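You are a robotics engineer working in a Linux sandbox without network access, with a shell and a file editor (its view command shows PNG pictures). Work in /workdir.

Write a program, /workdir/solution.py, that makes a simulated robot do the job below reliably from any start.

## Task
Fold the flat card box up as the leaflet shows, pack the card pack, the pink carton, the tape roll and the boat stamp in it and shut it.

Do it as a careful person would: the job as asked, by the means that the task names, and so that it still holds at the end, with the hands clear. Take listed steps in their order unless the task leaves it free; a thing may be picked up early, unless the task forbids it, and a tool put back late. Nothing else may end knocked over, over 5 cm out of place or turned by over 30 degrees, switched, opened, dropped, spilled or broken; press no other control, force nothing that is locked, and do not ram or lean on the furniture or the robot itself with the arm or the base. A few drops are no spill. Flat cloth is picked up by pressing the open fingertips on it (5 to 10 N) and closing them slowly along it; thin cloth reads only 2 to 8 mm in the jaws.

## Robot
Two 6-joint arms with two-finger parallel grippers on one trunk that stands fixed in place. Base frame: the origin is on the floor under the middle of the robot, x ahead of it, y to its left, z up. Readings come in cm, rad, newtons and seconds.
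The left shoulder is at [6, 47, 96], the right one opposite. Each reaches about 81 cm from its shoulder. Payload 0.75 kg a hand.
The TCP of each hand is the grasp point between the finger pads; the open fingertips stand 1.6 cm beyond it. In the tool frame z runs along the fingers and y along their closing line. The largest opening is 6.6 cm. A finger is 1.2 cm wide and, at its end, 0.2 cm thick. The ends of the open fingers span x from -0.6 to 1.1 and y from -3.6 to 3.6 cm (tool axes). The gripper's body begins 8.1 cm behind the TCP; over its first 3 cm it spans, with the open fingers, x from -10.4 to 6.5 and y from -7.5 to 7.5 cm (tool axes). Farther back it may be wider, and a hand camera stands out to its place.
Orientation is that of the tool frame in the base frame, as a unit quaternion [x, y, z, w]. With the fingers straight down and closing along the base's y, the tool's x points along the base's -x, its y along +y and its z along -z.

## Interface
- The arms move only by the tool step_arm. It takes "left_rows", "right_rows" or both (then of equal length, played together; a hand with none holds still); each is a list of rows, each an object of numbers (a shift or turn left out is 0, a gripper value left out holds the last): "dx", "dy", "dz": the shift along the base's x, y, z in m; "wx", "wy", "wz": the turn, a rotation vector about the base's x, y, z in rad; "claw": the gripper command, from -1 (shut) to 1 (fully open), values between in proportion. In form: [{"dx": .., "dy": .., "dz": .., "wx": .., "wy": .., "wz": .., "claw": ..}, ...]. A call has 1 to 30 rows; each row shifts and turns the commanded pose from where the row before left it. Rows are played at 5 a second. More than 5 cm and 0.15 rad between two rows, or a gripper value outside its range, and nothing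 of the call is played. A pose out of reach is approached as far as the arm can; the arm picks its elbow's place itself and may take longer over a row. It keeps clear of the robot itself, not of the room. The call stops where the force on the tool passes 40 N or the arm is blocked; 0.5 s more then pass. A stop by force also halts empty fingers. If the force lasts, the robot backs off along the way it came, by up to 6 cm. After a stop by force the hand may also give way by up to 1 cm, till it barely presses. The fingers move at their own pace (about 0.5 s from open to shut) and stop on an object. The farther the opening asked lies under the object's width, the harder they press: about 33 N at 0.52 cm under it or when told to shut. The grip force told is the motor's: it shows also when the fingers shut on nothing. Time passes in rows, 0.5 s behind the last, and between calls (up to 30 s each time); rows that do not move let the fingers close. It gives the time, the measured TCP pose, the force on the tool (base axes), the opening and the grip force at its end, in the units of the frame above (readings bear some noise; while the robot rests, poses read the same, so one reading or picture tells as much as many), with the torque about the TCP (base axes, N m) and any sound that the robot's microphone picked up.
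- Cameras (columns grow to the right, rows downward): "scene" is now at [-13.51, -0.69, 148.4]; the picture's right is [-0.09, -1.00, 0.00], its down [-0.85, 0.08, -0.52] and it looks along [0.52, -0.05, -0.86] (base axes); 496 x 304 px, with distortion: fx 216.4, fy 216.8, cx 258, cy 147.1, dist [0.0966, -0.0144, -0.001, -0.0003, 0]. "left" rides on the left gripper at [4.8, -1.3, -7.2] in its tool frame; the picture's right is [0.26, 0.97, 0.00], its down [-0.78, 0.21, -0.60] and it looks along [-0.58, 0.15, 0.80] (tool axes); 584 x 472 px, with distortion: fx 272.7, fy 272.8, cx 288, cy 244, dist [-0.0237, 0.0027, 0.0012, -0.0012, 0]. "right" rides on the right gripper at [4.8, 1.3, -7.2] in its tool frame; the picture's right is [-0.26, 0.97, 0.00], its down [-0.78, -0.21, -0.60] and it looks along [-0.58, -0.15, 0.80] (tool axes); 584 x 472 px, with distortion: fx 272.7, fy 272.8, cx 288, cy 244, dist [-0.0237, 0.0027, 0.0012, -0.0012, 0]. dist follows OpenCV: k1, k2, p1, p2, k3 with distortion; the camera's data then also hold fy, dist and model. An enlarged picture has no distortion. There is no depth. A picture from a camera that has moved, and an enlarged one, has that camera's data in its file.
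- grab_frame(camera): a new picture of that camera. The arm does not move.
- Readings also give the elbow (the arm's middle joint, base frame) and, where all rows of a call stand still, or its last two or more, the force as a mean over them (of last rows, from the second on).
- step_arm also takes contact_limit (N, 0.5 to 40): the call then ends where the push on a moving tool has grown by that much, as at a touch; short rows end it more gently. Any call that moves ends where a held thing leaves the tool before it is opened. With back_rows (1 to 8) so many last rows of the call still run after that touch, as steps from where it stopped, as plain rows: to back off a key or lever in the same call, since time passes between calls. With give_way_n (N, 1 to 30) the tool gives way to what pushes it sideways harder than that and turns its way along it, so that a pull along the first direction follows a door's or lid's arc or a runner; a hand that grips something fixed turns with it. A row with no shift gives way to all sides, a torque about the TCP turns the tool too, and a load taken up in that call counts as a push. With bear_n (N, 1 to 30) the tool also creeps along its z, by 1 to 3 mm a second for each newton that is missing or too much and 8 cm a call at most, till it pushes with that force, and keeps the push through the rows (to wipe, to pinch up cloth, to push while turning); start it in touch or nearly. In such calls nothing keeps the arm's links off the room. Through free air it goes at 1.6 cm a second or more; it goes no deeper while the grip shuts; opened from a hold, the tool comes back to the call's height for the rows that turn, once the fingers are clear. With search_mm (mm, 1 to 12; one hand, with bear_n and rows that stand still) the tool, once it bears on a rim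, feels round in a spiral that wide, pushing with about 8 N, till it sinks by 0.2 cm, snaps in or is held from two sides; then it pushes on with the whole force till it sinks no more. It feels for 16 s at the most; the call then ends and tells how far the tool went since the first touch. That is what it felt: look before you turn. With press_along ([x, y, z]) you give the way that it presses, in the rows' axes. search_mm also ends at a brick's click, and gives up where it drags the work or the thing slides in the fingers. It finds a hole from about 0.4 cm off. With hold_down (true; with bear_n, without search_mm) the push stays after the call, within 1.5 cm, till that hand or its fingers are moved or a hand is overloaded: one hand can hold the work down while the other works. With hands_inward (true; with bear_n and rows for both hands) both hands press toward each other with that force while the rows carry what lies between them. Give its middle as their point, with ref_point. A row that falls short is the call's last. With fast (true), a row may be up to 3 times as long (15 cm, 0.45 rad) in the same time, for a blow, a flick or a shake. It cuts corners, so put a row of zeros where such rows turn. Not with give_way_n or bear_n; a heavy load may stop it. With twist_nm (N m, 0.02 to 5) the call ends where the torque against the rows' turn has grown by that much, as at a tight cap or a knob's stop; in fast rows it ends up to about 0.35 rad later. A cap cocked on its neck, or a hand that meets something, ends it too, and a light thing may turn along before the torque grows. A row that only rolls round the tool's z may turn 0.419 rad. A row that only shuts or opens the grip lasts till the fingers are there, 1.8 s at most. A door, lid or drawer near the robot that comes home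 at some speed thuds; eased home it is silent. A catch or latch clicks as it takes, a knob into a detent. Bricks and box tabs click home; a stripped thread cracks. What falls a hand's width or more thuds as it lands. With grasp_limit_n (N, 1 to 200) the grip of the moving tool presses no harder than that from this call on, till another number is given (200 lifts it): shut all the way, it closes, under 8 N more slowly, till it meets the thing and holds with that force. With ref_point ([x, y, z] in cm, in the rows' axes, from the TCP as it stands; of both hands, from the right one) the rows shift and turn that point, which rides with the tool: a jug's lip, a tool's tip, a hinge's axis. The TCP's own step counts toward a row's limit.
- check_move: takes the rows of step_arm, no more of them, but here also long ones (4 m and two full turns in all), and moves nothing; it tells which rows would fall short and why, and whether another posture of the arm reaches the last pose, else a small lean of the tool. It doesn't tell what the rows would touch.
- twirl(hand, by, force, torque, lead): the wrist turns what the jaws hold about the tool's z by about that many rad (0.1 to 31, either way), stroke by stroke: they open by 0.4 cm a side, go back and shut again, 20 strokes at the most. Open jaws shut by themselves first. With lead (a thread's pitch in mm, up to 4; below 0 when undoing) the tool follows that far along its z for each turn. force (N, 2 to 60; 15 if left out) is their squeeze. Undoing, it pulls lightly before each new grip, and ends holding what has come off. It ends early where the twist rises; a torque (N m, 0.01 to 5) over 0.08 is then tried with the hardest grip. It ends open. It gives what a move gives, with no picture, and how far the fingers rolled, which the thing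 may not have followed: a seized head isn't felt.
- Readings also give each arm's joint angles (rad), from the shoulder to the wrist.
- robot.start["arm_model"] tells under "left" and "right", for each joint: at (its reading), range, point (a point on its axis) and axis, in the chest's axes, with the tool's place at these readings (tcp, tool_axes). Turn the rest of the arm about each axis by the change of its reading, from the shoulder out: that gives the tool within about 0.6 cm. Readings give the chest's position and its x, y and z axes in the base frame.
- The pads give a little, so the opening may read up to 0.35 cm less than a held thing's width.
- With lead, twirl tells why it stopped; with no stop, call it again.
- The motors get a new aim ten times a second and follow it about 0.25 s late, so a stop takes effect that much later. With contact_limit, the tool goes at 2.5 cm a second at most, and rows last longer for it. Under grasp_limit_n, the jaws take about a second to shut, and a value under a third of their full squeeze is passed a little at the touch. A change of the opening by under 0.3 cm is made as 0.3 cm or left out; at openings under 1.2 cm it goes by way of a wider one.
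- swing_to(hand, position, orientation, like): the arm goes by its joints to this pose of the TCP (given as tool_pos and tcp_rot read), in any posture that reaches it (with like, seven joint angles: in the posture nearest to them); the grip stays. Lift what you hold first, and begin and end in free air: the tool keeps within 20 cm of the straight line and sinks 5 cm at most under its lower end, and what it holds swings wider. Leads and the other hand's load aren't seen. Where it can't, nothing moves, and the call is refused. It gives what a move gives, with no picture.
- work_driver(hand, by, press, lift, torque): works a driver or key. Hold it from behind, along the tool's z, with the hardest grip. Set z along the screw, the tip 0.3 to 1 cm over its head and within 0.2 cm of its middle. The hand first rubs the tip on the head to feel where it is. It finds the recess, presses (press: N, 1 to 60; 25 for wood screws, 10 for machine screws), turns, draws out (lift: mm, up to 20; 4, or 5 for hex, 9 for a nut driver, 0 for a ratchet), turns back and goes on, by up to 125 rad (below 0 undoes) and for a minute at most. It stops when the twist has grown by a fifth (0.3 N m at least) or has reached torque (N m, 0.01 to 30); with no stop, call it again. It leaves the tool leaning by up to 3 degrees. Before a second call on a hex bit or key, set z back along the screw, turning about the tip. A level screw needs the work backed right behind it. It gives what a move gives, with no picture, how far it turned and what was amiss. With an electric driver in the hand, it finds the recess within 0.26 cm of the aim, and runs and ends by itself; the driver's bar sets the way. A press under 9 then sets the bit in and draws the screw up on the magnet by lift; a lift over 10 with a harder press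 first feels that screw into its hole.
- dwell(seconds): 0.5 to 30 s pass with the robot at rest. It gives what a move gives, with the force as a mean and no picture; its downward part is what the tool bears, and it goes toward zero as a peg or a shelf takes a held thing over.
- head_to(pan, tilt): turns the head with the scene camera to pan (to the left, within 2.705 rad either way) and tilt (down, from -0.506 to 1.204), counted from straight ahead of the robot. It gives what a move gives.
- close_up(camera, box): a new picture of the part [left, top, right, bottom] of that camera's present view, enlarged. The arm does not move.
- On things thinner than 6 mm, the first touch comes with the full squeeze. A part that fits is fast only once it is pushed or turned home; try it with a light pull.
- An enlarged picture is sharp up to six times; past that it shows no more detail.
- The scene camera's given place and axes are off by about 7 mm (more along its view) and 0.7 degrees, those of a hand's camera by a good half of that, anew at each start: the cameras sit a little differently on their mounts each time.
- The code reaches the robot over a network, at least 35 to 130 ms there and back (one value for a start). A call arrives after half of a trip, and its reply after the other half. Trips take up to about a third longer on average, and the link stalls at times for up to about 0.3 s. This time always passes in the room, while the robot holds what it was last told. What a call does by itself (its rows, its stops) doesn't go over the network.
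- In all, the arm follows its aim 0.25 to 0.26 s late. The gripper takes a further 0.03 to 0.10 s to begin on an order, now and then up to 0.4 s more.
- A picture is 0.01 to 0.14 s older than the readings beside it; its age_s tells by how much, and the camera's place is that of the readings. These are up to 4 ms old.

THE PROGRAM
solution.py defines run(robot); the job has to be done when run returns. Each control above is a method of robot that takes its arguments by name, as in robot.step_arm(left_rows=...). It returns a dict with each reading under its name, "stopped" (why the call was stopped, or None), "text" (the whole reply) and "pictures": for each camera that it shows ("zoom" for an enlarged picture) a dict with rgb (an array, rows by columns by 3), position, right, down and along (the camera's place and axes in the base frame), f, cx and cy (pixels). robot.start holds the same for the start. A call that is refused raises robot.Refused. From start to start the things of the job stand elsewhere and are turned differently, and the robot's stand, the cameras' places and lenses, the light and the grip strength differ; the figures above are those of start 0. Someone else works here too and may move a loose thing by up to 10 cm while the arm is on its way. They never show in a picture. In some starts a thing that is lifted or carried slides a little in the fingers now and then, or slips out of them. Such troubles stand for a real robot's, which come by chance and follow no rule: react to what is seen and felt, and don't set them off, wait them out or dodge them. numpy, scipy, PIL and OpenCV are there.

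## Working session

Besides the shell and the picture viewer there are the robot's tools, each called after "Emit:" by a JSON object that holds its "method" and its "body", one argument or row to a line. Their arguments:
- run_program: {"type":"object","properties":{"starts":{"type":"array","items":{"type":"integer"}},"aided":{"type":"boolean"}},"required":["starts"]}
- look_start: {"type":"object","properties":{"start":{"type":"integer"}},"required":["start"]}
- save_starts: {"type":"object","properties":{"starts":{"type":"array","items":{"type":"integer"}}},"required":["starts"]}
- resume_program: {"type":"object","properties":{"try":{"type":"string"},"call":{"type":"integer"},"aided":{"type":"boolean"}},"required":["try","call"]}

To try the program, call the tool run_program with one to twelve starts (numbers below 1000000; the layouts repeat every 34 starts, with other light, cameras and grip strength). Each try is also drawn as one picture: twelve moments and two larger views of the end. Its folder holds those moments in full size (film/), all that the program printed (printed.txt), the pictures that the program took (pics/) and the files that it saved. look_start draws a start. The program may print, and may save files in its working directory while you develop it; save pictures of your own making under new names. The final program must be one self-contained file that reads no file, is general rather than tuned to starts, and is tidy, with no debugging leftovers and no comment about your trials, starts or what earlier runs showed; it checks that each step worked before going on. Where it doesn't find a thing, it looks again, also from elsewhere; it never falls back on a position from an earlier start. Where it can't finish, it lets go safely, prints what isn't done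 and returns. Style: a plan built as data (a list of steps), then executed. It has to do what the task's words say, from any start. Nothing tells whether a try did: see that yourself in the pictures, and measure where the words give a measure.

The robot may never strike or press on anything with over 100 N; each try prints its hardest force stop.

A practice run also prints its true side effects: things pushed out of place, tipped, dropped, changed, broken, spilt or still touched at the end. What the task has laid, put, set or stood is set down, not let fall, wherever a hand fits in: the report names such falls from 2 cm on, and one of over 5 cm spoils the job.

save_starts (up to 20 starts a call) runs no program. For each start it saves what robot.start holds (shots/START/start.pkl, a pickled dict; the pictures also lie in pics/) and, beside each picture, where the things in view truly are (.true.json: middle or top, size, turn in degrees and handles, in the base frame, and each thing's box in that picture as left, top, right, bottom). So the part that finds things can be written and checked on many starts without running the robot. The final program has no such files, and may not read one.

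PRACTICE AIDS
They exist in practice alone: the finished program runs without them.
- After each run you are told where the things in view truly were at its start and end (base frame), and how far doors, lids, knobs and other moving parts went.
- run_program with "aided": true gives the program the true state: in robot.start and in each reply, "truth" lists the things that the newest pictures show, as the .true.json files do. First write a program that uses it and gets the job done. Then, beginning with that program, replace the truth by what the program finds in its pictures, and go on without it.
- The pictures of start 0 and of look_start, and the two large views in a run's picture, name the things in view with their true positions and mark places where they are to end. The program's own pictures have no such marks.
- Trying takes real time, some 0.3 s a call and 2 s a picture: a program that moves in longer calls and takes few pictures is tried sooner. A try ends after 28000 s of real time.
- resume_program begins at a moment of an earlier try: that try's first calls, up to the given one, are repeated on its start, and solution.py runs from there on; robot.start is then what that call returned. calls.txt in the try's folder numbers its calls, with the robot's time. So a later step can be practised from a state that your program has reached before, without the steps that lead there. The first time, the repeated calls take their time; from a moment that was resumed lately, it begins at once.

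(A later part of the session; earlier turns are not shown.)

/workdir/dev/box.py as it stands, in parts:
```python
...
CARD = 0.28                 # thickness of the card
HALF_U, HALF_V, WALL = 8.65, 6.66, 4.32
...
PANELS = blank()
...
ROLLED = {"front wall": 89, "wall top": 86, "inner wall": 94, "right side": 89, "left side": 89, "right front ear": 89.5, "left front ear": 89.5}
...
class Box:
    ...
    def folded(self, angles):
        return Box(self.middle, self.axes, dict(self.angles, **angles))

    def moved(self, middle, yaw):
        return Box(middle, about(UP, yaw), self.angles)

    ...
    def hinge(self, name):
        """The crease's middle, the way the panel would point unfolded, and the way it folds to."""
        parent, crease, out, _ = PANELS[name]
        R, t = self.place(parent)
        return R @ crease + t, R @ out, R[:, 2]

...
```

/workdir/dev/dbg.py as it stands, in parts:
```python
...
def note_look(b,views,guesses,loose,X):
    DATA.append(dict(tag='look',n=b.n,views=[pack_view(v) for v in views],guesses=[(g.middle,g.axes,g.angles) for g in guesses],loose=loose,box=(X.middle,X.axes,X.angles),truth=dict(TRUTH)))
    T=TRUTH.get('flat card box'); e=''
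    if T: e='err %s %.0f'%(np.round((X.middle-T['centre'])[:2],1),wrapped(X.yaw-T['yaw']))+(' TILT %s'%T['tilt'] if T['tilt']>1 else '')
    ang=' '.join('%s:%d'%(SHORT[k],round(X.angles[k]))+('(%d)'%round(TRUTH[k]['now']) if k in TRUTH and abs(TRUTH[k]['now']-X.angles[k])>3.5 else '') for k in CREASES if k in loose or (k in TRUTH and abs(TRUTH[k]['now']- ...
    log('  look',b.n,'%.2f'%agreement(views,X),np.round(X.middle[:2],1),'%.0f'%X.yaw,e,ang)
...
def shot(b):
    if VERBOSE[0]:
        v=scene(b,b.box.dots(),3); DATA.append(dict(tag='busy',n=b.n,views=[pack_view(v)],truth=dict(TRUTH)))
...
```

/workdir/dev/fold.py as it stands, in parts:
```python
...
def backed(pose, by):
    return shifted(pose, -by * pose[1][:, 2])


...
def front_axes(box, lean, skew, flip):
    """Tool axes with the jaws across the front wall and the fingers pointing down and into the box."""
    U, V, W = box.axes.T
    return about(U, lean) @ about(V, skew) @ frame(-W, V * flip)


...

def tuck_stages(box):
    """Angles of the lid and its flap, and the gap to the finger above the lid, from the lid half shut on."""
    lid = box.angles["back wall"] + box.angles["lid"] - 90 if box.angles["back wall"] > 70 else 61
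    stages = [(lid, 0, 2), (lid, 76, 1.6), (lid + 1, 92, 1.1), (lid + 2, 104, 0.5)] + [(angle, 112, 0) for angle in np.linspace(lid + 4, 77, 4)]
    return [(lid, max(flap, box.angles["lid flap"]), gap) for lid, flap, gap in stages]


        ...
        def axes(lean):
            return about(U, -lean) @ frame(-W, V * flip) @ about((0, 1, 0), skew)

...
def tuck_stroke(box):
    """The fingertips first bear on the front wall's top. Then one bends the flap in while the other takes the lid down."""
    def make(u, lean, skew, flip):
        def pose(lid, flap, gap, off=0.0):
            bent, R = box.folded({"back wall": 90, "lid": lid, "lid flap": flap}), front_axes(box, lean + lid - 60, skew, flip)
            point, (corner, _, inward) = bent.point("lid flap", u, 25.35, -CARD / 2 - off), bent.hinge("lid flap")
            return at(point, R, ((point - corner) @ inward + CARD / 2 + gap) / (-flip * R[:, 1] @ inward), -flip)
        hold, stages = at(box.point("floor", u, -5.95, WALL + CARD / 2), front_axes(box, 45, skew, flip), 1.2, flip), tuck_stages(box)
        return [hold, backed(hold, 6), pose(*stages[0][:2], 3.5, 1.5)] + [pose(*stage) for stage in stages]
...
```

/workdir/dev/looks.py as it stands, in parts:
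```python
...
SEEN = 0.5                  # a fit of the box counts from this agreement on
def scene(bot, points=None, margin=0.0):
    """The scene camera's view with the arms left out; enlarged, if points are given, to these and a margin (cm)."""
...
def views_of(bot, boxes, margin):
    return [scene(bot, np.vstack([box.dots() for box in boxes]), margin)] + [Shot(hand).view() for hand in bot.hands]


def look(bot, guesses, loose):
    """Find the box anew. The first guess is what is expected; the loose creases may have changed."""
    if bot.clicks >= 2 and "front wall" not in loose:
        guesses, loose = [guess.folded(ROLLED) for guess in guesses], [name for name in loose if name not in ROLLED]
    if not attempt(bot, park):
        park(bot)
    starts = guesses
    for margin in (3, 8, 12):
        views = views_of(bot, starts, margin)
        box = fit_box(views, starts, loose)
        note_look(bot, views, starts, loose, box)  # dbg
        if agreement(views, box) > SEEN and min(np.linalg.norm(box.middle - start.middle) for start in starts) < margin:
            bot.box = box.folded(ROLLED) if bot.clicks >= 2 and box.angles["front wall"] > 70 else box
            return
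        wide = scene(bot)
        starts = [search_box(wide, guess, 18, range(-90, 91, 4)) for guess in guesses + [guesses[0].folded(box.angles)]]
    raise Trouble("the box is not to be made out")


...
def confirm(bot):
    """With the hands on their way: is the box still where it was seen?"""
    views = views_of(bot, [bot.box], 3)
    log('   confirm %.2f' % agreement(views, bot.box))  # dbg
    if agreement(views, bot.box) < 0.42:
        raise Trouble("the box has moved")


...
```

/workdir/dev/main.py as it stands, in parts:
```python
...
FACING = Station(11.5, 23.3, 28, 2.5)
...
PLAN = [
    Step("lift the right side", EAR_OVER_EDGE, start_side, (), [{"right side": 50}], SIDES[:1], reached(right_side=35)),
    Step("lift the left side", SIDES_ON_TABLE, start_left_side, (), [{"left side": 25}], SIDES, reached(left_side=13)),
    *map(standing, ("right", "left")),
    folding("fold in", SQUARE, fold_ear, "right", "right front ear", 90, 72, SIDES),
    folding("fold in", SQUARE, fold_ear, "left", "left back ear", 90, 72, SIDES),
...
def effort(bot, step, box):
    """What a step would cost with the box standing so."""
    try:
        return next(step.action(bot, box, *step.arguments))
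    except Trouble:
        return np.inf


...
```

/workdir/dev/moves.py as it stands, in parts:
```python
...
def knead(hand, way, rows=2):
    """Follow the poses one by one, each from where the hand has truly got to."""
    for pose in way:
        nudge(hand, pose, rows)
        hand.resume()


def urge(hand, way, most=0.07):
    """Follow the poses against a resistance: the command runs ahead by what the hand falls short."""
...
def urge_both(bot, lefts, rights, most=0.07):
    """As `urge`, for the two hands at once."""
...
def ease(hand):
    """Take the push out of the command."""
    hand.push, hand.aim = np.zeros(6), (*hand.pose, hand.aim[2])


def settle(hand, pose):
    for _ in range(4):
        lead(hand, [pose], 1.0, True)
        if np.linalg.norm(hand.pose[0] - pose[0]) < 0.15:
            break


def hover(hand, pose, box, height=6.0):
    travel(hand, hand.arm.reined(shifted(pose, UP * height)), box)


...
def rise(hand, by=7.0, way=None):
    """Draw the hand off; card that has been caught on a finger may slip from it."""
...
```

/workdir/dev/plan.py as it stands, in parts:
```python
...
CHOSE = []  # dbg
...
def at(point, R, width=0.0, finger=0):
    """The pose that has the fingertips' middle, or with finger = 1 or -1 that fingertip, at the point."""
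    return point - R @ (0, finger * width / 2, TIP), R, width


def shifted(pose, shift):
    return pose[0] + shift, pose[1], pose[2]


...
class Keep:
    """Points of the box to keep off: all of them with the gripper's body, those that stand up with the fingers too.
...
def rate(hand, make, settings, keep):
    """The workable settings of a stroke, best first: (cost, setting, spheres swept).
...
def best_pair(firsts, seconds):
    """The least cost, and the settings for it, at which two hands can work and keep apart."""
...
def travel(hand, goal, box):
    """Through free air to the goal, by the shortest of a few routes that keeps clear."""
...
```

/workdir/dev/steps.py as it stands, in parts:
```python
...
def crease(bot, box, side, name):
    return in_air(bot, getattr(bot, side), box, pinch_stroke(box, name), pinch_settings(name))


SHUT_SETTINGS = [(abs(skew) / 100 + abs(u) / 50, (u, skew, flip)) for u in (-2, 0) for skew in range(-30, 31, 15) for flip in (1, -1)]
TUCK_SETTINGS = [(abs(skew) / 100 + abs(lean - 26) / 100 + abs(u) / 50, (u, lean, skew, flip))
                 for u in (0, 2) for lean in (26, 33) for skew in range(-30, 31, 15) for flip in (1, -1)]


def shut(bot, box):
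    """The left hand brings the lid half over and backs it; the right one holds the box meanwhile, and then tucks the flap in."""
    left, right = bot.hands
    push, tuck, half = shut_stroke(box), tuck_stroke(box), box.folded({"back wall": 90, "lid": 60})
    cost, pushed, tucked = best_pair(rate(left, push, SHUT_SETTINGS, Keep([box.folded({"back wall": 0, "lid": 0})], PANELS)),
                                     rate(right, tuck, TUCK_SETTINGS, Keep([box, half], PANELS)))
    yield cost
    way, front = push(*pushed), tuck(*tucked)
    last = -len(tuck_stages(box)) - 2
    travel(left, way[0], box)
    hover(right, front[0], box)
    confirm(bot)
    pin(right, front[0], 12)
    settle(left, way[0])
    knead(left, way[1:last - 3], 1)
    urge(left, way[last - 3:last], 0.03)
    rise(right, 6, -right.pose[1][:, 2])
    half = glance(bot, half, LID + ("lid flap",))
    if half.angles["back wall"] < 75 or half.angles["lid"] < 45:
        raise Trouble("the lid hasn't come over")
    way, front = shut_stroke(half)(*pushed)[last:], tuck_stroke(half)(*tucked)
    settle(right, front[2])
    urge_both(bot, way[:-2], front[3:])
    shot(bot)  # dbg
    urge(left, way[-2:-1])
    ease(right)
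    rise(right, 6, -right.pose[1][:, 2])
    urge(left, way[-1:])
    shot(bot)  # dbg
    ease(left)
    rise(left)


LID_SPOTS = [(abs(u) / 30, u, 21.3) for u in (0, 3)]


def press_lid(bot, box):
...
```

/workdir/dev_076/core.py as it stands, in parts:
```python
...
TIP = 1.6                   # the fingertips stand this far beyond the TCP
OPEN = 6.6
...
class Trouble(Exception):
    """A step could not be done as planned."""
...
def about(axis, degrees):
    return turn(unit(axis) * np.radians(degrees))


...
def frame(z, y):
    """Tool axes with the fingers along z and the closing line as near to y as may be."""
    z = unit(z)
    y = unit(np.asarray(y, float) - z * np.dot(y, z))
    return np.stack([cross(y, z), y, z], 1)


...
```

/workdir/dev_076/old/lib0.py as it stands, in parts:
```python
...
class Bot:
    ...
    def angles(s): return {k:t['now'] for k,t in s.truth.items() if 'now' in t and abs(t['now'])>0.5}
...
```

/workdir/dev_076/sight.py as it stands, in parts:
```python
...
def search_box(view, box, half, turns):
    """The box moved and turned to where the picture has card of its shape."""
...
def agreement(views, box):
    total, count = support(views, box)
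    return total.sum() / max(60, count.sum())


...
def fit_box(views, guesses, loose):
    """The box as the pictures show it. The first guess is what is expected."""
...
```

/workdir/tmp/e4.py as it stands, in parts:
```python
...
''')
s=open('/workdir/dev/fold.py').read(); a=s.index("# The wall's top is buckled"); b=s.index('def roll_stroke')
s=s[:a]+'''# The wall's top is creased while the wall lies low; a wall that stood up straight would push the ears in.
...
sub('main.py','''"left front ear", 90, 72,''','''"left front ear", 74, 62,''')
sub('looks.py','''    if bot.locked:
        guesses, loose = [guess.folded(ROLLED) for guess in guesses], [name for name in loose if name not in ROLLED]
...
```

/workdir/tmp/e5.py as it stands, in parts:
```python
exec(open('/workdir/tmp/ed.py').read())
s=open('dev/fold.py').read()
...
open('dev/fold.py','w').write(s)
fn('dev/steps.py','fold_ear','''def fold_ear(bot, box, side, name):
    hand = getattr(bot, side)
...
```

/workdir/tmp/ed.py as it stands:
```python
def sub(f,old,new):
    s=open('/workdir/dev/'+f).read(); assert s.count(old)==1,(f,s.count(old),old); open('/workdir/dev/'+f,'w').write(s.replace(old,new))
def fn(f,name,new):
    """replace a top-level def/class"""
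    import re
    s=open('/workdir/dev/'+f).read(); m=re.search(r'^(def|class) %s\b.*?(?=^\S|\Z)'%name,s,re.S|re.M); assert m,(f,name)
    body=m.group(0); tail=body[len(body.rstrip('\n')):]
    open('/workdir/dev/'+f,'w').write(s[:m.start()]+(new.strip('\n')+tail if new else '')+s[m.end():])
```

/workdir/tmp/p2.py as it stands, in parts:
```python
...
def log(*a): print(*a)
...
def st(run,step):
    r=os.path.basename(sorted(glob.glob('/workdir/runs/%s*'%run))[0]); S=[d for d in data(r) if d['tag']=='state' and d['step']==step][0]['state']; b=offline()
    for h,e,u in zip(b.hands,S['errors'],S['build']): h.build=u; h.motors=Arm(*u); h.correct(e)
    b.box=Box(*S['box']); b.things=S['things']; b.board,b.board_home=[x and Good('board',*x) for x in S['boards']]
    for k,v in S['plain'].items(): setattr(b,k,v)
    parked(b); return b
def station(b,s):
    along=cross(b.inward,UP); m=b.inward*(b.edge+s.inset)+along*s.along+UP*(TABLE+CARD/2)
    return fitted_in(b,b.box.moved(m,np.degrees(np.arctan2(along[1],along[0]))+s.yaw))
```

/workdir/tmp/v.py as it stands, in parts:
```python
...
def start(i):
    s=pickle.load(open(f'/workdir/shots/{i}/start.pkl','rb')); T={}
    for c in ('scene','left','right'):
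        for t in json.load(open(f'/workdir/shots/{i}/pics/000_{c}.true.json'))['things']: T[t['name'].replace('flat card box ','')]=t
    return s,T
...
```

```bash
cd /workdir; cat > tmp/e1.py <<'E'
exec(open('/workdir/tmp/ed.py').read())
s=open('/workdir/dev/fold.py').read(); s=s[:s.index("def tuck_stages")]
s+='''HALF_SHUT = {"back wall": 90, "lid": 66}


def lid_axes(box, lean, skew, flip):
    """Tool axes with the jaws across the back wall and the fingers pointing down and toward the front."""
    return front_axes(box, -lean, 0, flip) @ about((0, 1, 0), skew)


def straddle(box, u, skew, flip, lid, behind=CARD / 2, below=0.9, width=5.9):
    """One fingertip is on the lid, the other behind the back wall and below its top."""
    slope = np.radians(90 - lid)
    lean = slope + np.arcsin((CARD / 2 - behind * np.sin(slope) + below * np.cos(slope)) / width)
    return at(box.point("floor", u, HALF_V + behind, WALL - below), lid_axes(box, np.degrees(lean), skew, flip), width, flip)


def lid_stroke(box):
    """The shut fingers push the lid up and half over."""
    back, lid = box.angles["back wall"], box.angles["lid"]

    def make(u, skew, flip):
        def pose(back, lid, off=0.0):
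            total = back + lid
            bent, v = box.folded({"back wall": back, "lid": lid}), 10.98 + np.interp(total, [70, 110], [10.3, 7.5])
            point = bent.point("lid", u, v, -np.interp(total, [45, 75], [1.3, 0.2]) - off)
            return at(point, lid_axes(box, np.interp(total, [110, 150], [50, 15]), skew, flip))
        totals = [total for total in range(46, 157, 10) if total > min(back + lid + 4, 140)]
        backs = np.interp(totals, [min(back + lid, 114), 115, 130], [back, 80, 90])
        first = pose(back, lid, 1.2)
        return [backed(first, 6), first] + [pose(b, total - b) for b, total in zip(backs, totals)]
    return make


def fence_stroke(box):
    """Both fingertips come up to the front wall's face and keep the box from sliding."""
    U, V, W = box.axes.T

    def make(u, lean, skew, flip):
        pose = at(box.point("floor", u, -HALF_V - 0.5, 3.0), about(U, lean) @ about(V, skew / 3) @ frame(-W, U * flip), 5.5)
        return [shifted(pose, -1.5 * V), pose]
    return make


def tuck_stages(box):
    """Angles of the lid and its flap, and the gap to the finger above the lid, from the half-shut box on."""
    lid = box.angles["back wall"] + box.angles["lid"] - 90
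    stages = [(lid, 0, 2), (lid, 76, 1.6), (lid, 92, 1.1), (lid + 1, 104, 0.5)] + [(angle, 112, 0) for angle in np.linspace(lid + 3, 77, 3)]
    return [(lid, max(flap, box.angles["lid flap"]), gap) for lid, flap, gap in stages]


def back_stroke(box):
    """The jaws open over the half-shut box: one finger stays on the lid and follows it down, one backs the back wall."""
    def make(*setting):
        lid = HALF_SHUT["lid"]
        return [straddle(box, *setting, lid, 1.5, -1.5, 6.3), straddle(box, *setting, lid, 1.3, 0.7, OPEN), straddle(box, *setting, lid)] + \\
               [straddle(box, *setting, angle) for angle in [lid - 2 * (gap == 0) for lid, _, gap in tuck_stages(box)] + [81, 87]]
    return make


def tuck_stroke(box):
    """One fingertip bends the flap in while the other takes the lid down."""
    def make(u, lean, skew, flip):
        def pose(lid, flap, gap, off=0.0):
            bent, R = box.folded({"back wall": 90, "lid": lid, "lid flap": flap}), front_axes(box, lean + lid - 60, skew, flip)
            point, (corner, _, inward) = bent.point("lid flap", u, 25.35, -CARD / 2 - off), bent.hinge("lid flap")
            return at(point, R, ((point - corner) @ inward + CARD / 2 + gap) / (-flip * R[:, 1] @ inward), -flip)
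        stages = tuck_stages(box)
        first = pose(*stages[0][:2], 3.5, 1.5)
        return [backed(first, 3), first] + [pose(*stage) for stage in stages]
    return make
'''
s=s.replace("def make(u, lean, skew, flip):\n        pose = at(box.point(\"floor\", u, -HALF_V - 0.5, 3.0), about(U, lean) @ about(V, skew / 3) @ frame(-W, U * flip), 5.5)",
 "def make(u, lean, flip):\n        pose = at(box.point(\"floor\", u, -HALF_V - 0.5, 3.0), about(U, lean) @ frame(-W, U * flip), 5.5)")
open('/workdir/dev/fold.py','w').write(s)
sub('steps.py',"""SHUT_SETTINGS = [(abs(skew) / 100 + abs(u) / 50, (u, skew, flip)) for u in (-2, 0) for skew in range(-30, 31, 15) for flip in (1, -1)]
TUCK_SETTINGS = [(abs(skew) / 100 + abs(lean - 26) / 100 + abs(u) / 50, (u, lean, skew, flip))
                 for u in (0, 2) for lean in (26, 33) for skew in range(-30, 31, 15) for flip in (1, -1)]
""","""LID_SETTINGS = [(abs(skew) / 100, (0, skew, flip)) for skew in range(-30, 31, 15) for flip in (1, -1)]
FENCE_SETTINGS = [(abs(lean - 45) / 100 + u / 30, (u, lean, flip)) for u in (0, 1.5) for lean in (25, 35, 45, 55) for flip in (1, -1)]
TUCK_SETTINGS = [(abs(skew) / 100 + abs(lean - 26) / 100, (0, lean, skew, flip)) for lean in (19, 26, 33) for skew in range(-30, 31, 15) for flip in (1, -1)]
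""")
fn('steps.py','shut','''
def shut(bot, box):
    """The left hand brings the lid half over and backs it; the right one holds the box meanwhile, and then tucks the flap in."""
    left, right = bot.hands
    half, flat = box.folded(HALF_SHUT), Keep([box.folded({"back wall": 0, "lid": 0})], PANELS)
    swung = Keep([half.folded({"lid": lid}) for lid in (20, 45, 66)], PANELS)
    cost, pushed, fenced = best_pair(rate(left, lid_stroke(box), LID_SETTINGS, flat), rate(right, fence_stroke(box), FENCE_SETTINGS, swung))
    log('   first', *CHOSE)  # dbg
    more, _, tucked = best_pair(rate(left, back_stroke(half), [(0, pushed)], flat), rate(right, tuck_stroke(half), TUCK_SETTINGS, Keep([half], PANELS)))
    yield max(cost, more)
    way, fence = lid_stroke(box)(*pushed), fence_stroke(box)(*fenced)
    travel(left, way[0], box)
    hover(right, fence[0], box, 4)
    confirm(bot)
    settle(right, fence[0])
    settle(right, fence[1])
    settle(left, way[0])
    knead(left, way[1:], 1)
    half = glance(bot, half)
    urge(left, back_stroke(half)(*pushed)[:3], 0.03)
    half = glance(bot, half)
    rise(right, 5, -right.pose[1][:, 2])
    travel(right, tuck_stroke(half)(*tucked)[0], half)
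    half = glance(bot, half)
    way, front = back_stroke(half)(*pushed), tuck_stroke(half)(*tucked)
    settle(right, front[1])
    urge_both(bot, way[3:-2], front[2:])
    shot(bot)  # dbg
    urge(left, way[-2:-1])
    ease(right)
    rise(right, 6, -right.pose[1][:, 2])
    urge(left, way[-1:])
    shot(bot)  # dbg
    ease(left)
    rise(left)
''')
fn('looks.py','glance','''
def glance(bot, guess):
    """The half-shut box as it shows past the hands that are at work on it."""
    views, loose = views_of(bot, [guess], 3), ("back wall", "lid", "lid flap")
    box = fit_box(views, [guess], loose)
    note_look(bot, views, [guess], loose, box)  # dbg
    if agreement(views, box) < 0.42 or np.linalg.norm(box.middle - guess.middle) > 2:
        raise Trouble("the box has moved")
    if box.angles["back wall"] < 80 or not 52 < box.angles["lid"] < 76:
        raise Trouble("the lid isn't half shut")
    return box
''')
sub('looks.py',"""        if agreement(views, box) > SEEN and min(np.linalg.norm(box.middle - start.middle) for start in starts) < margin:
            bot.box = box.folded(ROLLED) if bot.clicks >= 2 and box.angles["front wall"] > 70 else box
            return
        wide = scene(bot)
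        starts = [search_box(wide, guess, 18, range(-90, 91, 4)) for guess in guesses + [guesses[0].folded(box.angles)]]
""","""        if agreement(views, box) <= SEEN:
            wide = scene(bot)
            starts = [search_box(wide, guess, 18, range(-90, 91, 4)) for guess in guesses + [guesses[0].folded(box.angles)]]
        elif min(np.linalg.norm(box.middle - start.middle) for start in starts) > margin:
            starts = [guess.moved(box.middle, box.yaw) for guess in guesses] + [box]
        else:
            bot.box = box.folded(ROLLED) if bot.clicks >= 2 and box.angles["front wall"] > 70 else box
            return
""")
sub('looks.py',"for margin in (3, 8, 12):","for margin in (3, 8, 12, 12):")
E
python3 tmp/e1.py; cat > tmp/t8.py <<'E'
exec(open('/workdir/tmp/p2.py').read())
for r in ('078_start3','078_start0','078_start16'):
  b=st(r,23); box=station(b,FACING)
  print(effort(b,PLAN[-2],box),*CHOSE)
G=lambda p:(p-box.middle)@box.axes
half=box.folded(HALF_SHUT)
for name,way in (('L',lid_stroke(box)(0,0,1)[-3:]+back_stroke(half)(0,0,1)),('R',tuck_stroke(half)(0,26,15,1))):
    for p,R,w in way:
        print(name,*[np.round(G(p+R@(0,s*w/2,TIP))[1:],1) for s in (-1,1)],'w%.1f'%w,'lean %.0f'%np.degrees(np.arctan2(R[:,2]@box.axes[:,1],-R[2,2])))
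E
python3 tmp/t8.py
```

```text
   first [0.  0.1 0. ] ((0, 0, 1), (0, 55, 1))
0.8093542913622991 [0.   0.22 0.77] ((0, 0, 1), (0, 33, 15, 1))
   first [0.  0.1 0. ] ((0, 0, 1), (0, 55, 1))
0.8093542913622924 [0.   0.22 0.77] ((0, 0, 1), (0, 33, 15, 1))
   first [0.  0.1 0. ] ((0, 0, 1), (0, 55, 1))
0.8093542913623 [0.   0.22 0.77] ((0, 0, 1), (0, 33, 15, 1))
L [1.4 9.7] [1.4 9.7] w0.0 lean -27
L [0.6 8.7] [0.6 8.7] w0.0 lean -18
L [-0.1  7.6] [-0.1  7.6] w0.0 lean -15
L [1.9 6.6] [8.2 5.8] w6.3 lean -7
L [2.  6.5] [8.  3.6] w6.6 lean -26
L [1.8 6.6] [6.8 3.4] w5.9 lean -33
L [1.8 6.6] [6.8 3.4] w5.9 lean -33
L [1.8 6.6] [6.8 3.4] w5.9 lean -33
L [1.8 6.6] [6.8 3.4] w5.9 lean -33
L [1.8 6.5] [6.8 3.4] w5.9 lean -32
L [1.8 6.5] [6.8 3.4] w5.9 lean -32
L [1.6 6.2] [6.8 3.4] w5.9 lean -28
L [1.4 5.9] [6.8 3.4] w5.9 lean -24
L [1.2 5.3] [6.8 3.4] w5.9 lean -19
L [1.1 4.8] [6.8 3.4] w5.9 lean -13
R [-8.7 12. ] [-4.2 14.9] w5.4 lean 32
R [-7.2  9.6] [-2.6 12.4] w5.4 lean 32
R [-6.4  8.3] [-2.5 10.7] w4.6 lean 32
R [-6.   7.7] [-2.1 10.1] w4.5 lean 32
R [-5.5  7.4] [-2.   9.6] w4.0 lean 32
R [-5.1  7.1] [-2.4  8.8] w3.3 lean 33
R [-4.9  6.6] [-2.8  8.1] w2.6 lean 35
R [-5.   5.8] [-3.   7.4] w2.6 lean 39
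R [-5.1  5. ] [-3.2  6.7] w2.6 lean 43
```

```bash
cd /workdir; cat > tmp/e1.py <<'E'
exec(open('/workdir/tmp/ed.py').read())
sub('fold.py','"""The shut fingers push the lid up and half over."""','"""The shut fingers push the lid up and half over; then the jaws open and come down astride its crease."""')
sub('fold.py',"""        return [backed(first, 6), first] + [pose(b, total - b) for b, total in zip(backs, totals)]
""","""        return [backed(first, 6), first] + [pose(b, total - b) for b, total in zip(backs, totals)] + \\
               [straddle(box, u, skew, flip, HALF_SHUT["lid"], *rear) for rear in ((1.5, -1.5, 6.3), (1.3, 0.7, OPEN), ())]
""")
fn('fold.py','back_stroke','''
def back_stroke(box):
    """One finger backs the back wall while the other follows the lid down."""
    def make(*setting):
        return [straddle(box, *setting, angle) for angle in [lid - 2 * (gap == 0) for lid, _, gap in tuck_stages(box)] + [81, 87]]
    return make
''')
sub('steps.py',"knead(left, way[1:], 1)\n    half = glance(bot, half)\n    urge(left, back_stroke(half)(*pushed)[:3], 0.03)","knead(left, way[1:-3], 1)\n    half = glance(bot, half)\n    urge(left, lid_stroke(half)(*pushed)[-3:], 0.03)")
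sub('steps.py',"way[3:-2], front[2:]","way[:-2], front[2:]")
E
python3 tmp/e1.py; python3 tmp/t8.py | head -6; ./bx.sh v r
```

```text
   first [0.  0.1 0. ] ((0, 0, 1), (0, 55, 1))
0.8093542913622991 [0.   0.22 0.77] ((0, 0, 1), (0, 33, 15, 1))
   first [0.  0.1 0. ] ((0, 0, 1), (0, 55, 1))
0.8093542913622924 [0.   0.22 0.77] ((0, 0, 1), (0, 33, 15, 1))
   first [0.  0.1 0. ] ((0, 0, 1), (0, 55, 1))
0.8093542913623 [0.   0.22 0.77] ((0, 0, 1), (0, 33, 15, 1))
```

Emit:
{"method": "resume_program", "body": {
  "try": "078_start0",
  "call": 1140,
  "aided": true
}}

```text
start 0: the program ran to its end; ended at 2836 s after 440 calls; force stops 0; side effects: none; picture: runs/081_start0/film.png
truly, at the start (base frame, cm): flat card box middle [35.0, 12.6, 74.1], turned -33.0 degrees; card pack middle [58.3, -3.3, 75.7], turned -46.0 degrees; flat card box inside top [35.1, 12.7, 74.3], turned -33.0 degrees; pink carton middle [64.1, -10.2, 75.7], turned -57.0 degrees; tape roll middle [50.7, -9.1, 75.7], turned 130.0 degrees; boat stamp middle [56.2, -15.6, 75.7], turned -40.0 degrees; flat card box back wall middle [39.7, 20.0, 74.1], turned to -0.0 degrees (shut 90.0, open 0.0); flat card box right side middle [44.1, 6.7, 74.1], turned to 0.0 degrees (shut 90.0, open 0.0); flat card box right back ear middle [48.8, 14.1, 74.1], turned to 0.0 degrees (shut 90.0, open 0.0); flat card box front wall middle [30.2, 5.1, 74.1], turned to -0.0 degrees (shut 90.0, open 0.0); flat card box lid middle [44.2, 27.0, 74.1], turned to -0.0 degrees (shut 90.0, open 0.0); flat card box left side middle [25.9, 18.4, 74.1], turned to 0.0 degrees (shut 90.0, open 0.0); flat card box left back ear middle [30.6, 25.8, 74.1], turned to 0.0 degrees (shut 90.0, open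 0.0); flat card box right front ear middle [39.2, -0.9, 74.1], turned to -0.0 degrees (shut 90.0, open 0.0); flat card box right lid wing middle [52.6, 22.0, 74.1], turned to 0.0 degrees (shut 90.0, open 0.0); flat card box wall top middle [28.9, 3.0, 74.1], turned to -0.0 degrees (shut 90.0, open 0.0)
truly, at the end (base frame, cm): flat card box middle [34.9, -1.0, 74.1], turned -18.0 degrees; card pack middle [30.7, -1.0, 75.1], turned -17.0 degrees; flat card box inside top [35.0, -0.9, 74.3], turned -18.0 degrees; pink carton middle [39.4, 1.3, 75.1], turned -21.0 degrees; tape roll middle [36.9, -5.7, 75.1], turned 117.0 degrees; boat stamp middle [34.3, 4.4, 75.1], turned -12.0 degrees; flat card box left lid wing middle [29.1, 7.7, 83.5], turned to 91.1 degrees (shut 90.0, open 0.0); flat card box wall top middle [33.0, -7.1, 78.5], turned to 83.8 degrees (shut 90.0, open 0.0); flat card box lid middle [37.4, 6.7, 83.5], turned to 50.3 degrees (shut 90.0, open 0.0); flat card box front wall middle [32.9, -7.4, 76.3], turned to 89.3 degrees (shut 90.0, open 0.0); flat card box lid flap middle [36.5, 3.9, 89.4], turned to 83.1 degrees (shut 90.0, open 0.0); flat card box inner wall middle [33.1, -6.7, 76.4], turned to 95.2 degrees (shut 90.0, open 0.0); striped hand towel middle [29.0, 66.1, 75.7], its own corners [[32.5, 55.5, 74.3], [21.1, 64.1, 74.1], [29.4, 71.5, 79.1], [36.8, 68.2, 74.1]], 36% lying open; flat card box left back ear middle [31.0, 6.9, 76.2], turned to 89.2 degrees (shut 90.0, open 0.0); flat card box back wall middle [37.4, 6.6, 75.8], turned to 51.3 degrees (shut 90.0, open 0.0); card box leaflet middle [64.9, 41.2, 87.3], turned -55.0 degrees
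truly, parts that move: flat card box back wall turns from 90 (shut) to 0 (open) degrees: -0 at the start, -0 to 90.6 on the way, 51.3 at the end; flat card box right side turns from 90 (shut) to 0 (open) degrees: 0 at the start, 0 to 90.5 on the way, 90.5 at the end; flat card box right back ear turns from 90 (shut) to 0 (open) degrees: 0 at the start, 0 to 96.7 on the way, 89.1 at the end; flat card box front wall turns from 90 (shut) to 0 (open) degrees: -0 at the start, -0 to 90.6 on the way, 89.3 at the end; flat card box lid turns from 90 (shut) to 0 (open) degrees: -0 at the start, -0.5 to 87.6 on the way, 50.3 at the end; flat card box left side turns from 90 (shut) to 0 (open) degrees: 0 at the start, 0 to 91.3 on the way, 91.1 at the end; flat card box left back ear turns from 90 (shut) to 0 (open) degrees: 0 at the start, 0 to 92.3 on the way, 89.2 at the end; flat card box right front ear turns from 90 (shut) to 0 (open) degrees: -0 at the start, -0 to 89.5 on the way, 89.5 at the end
Letting go: the lid isn't half shut.
```

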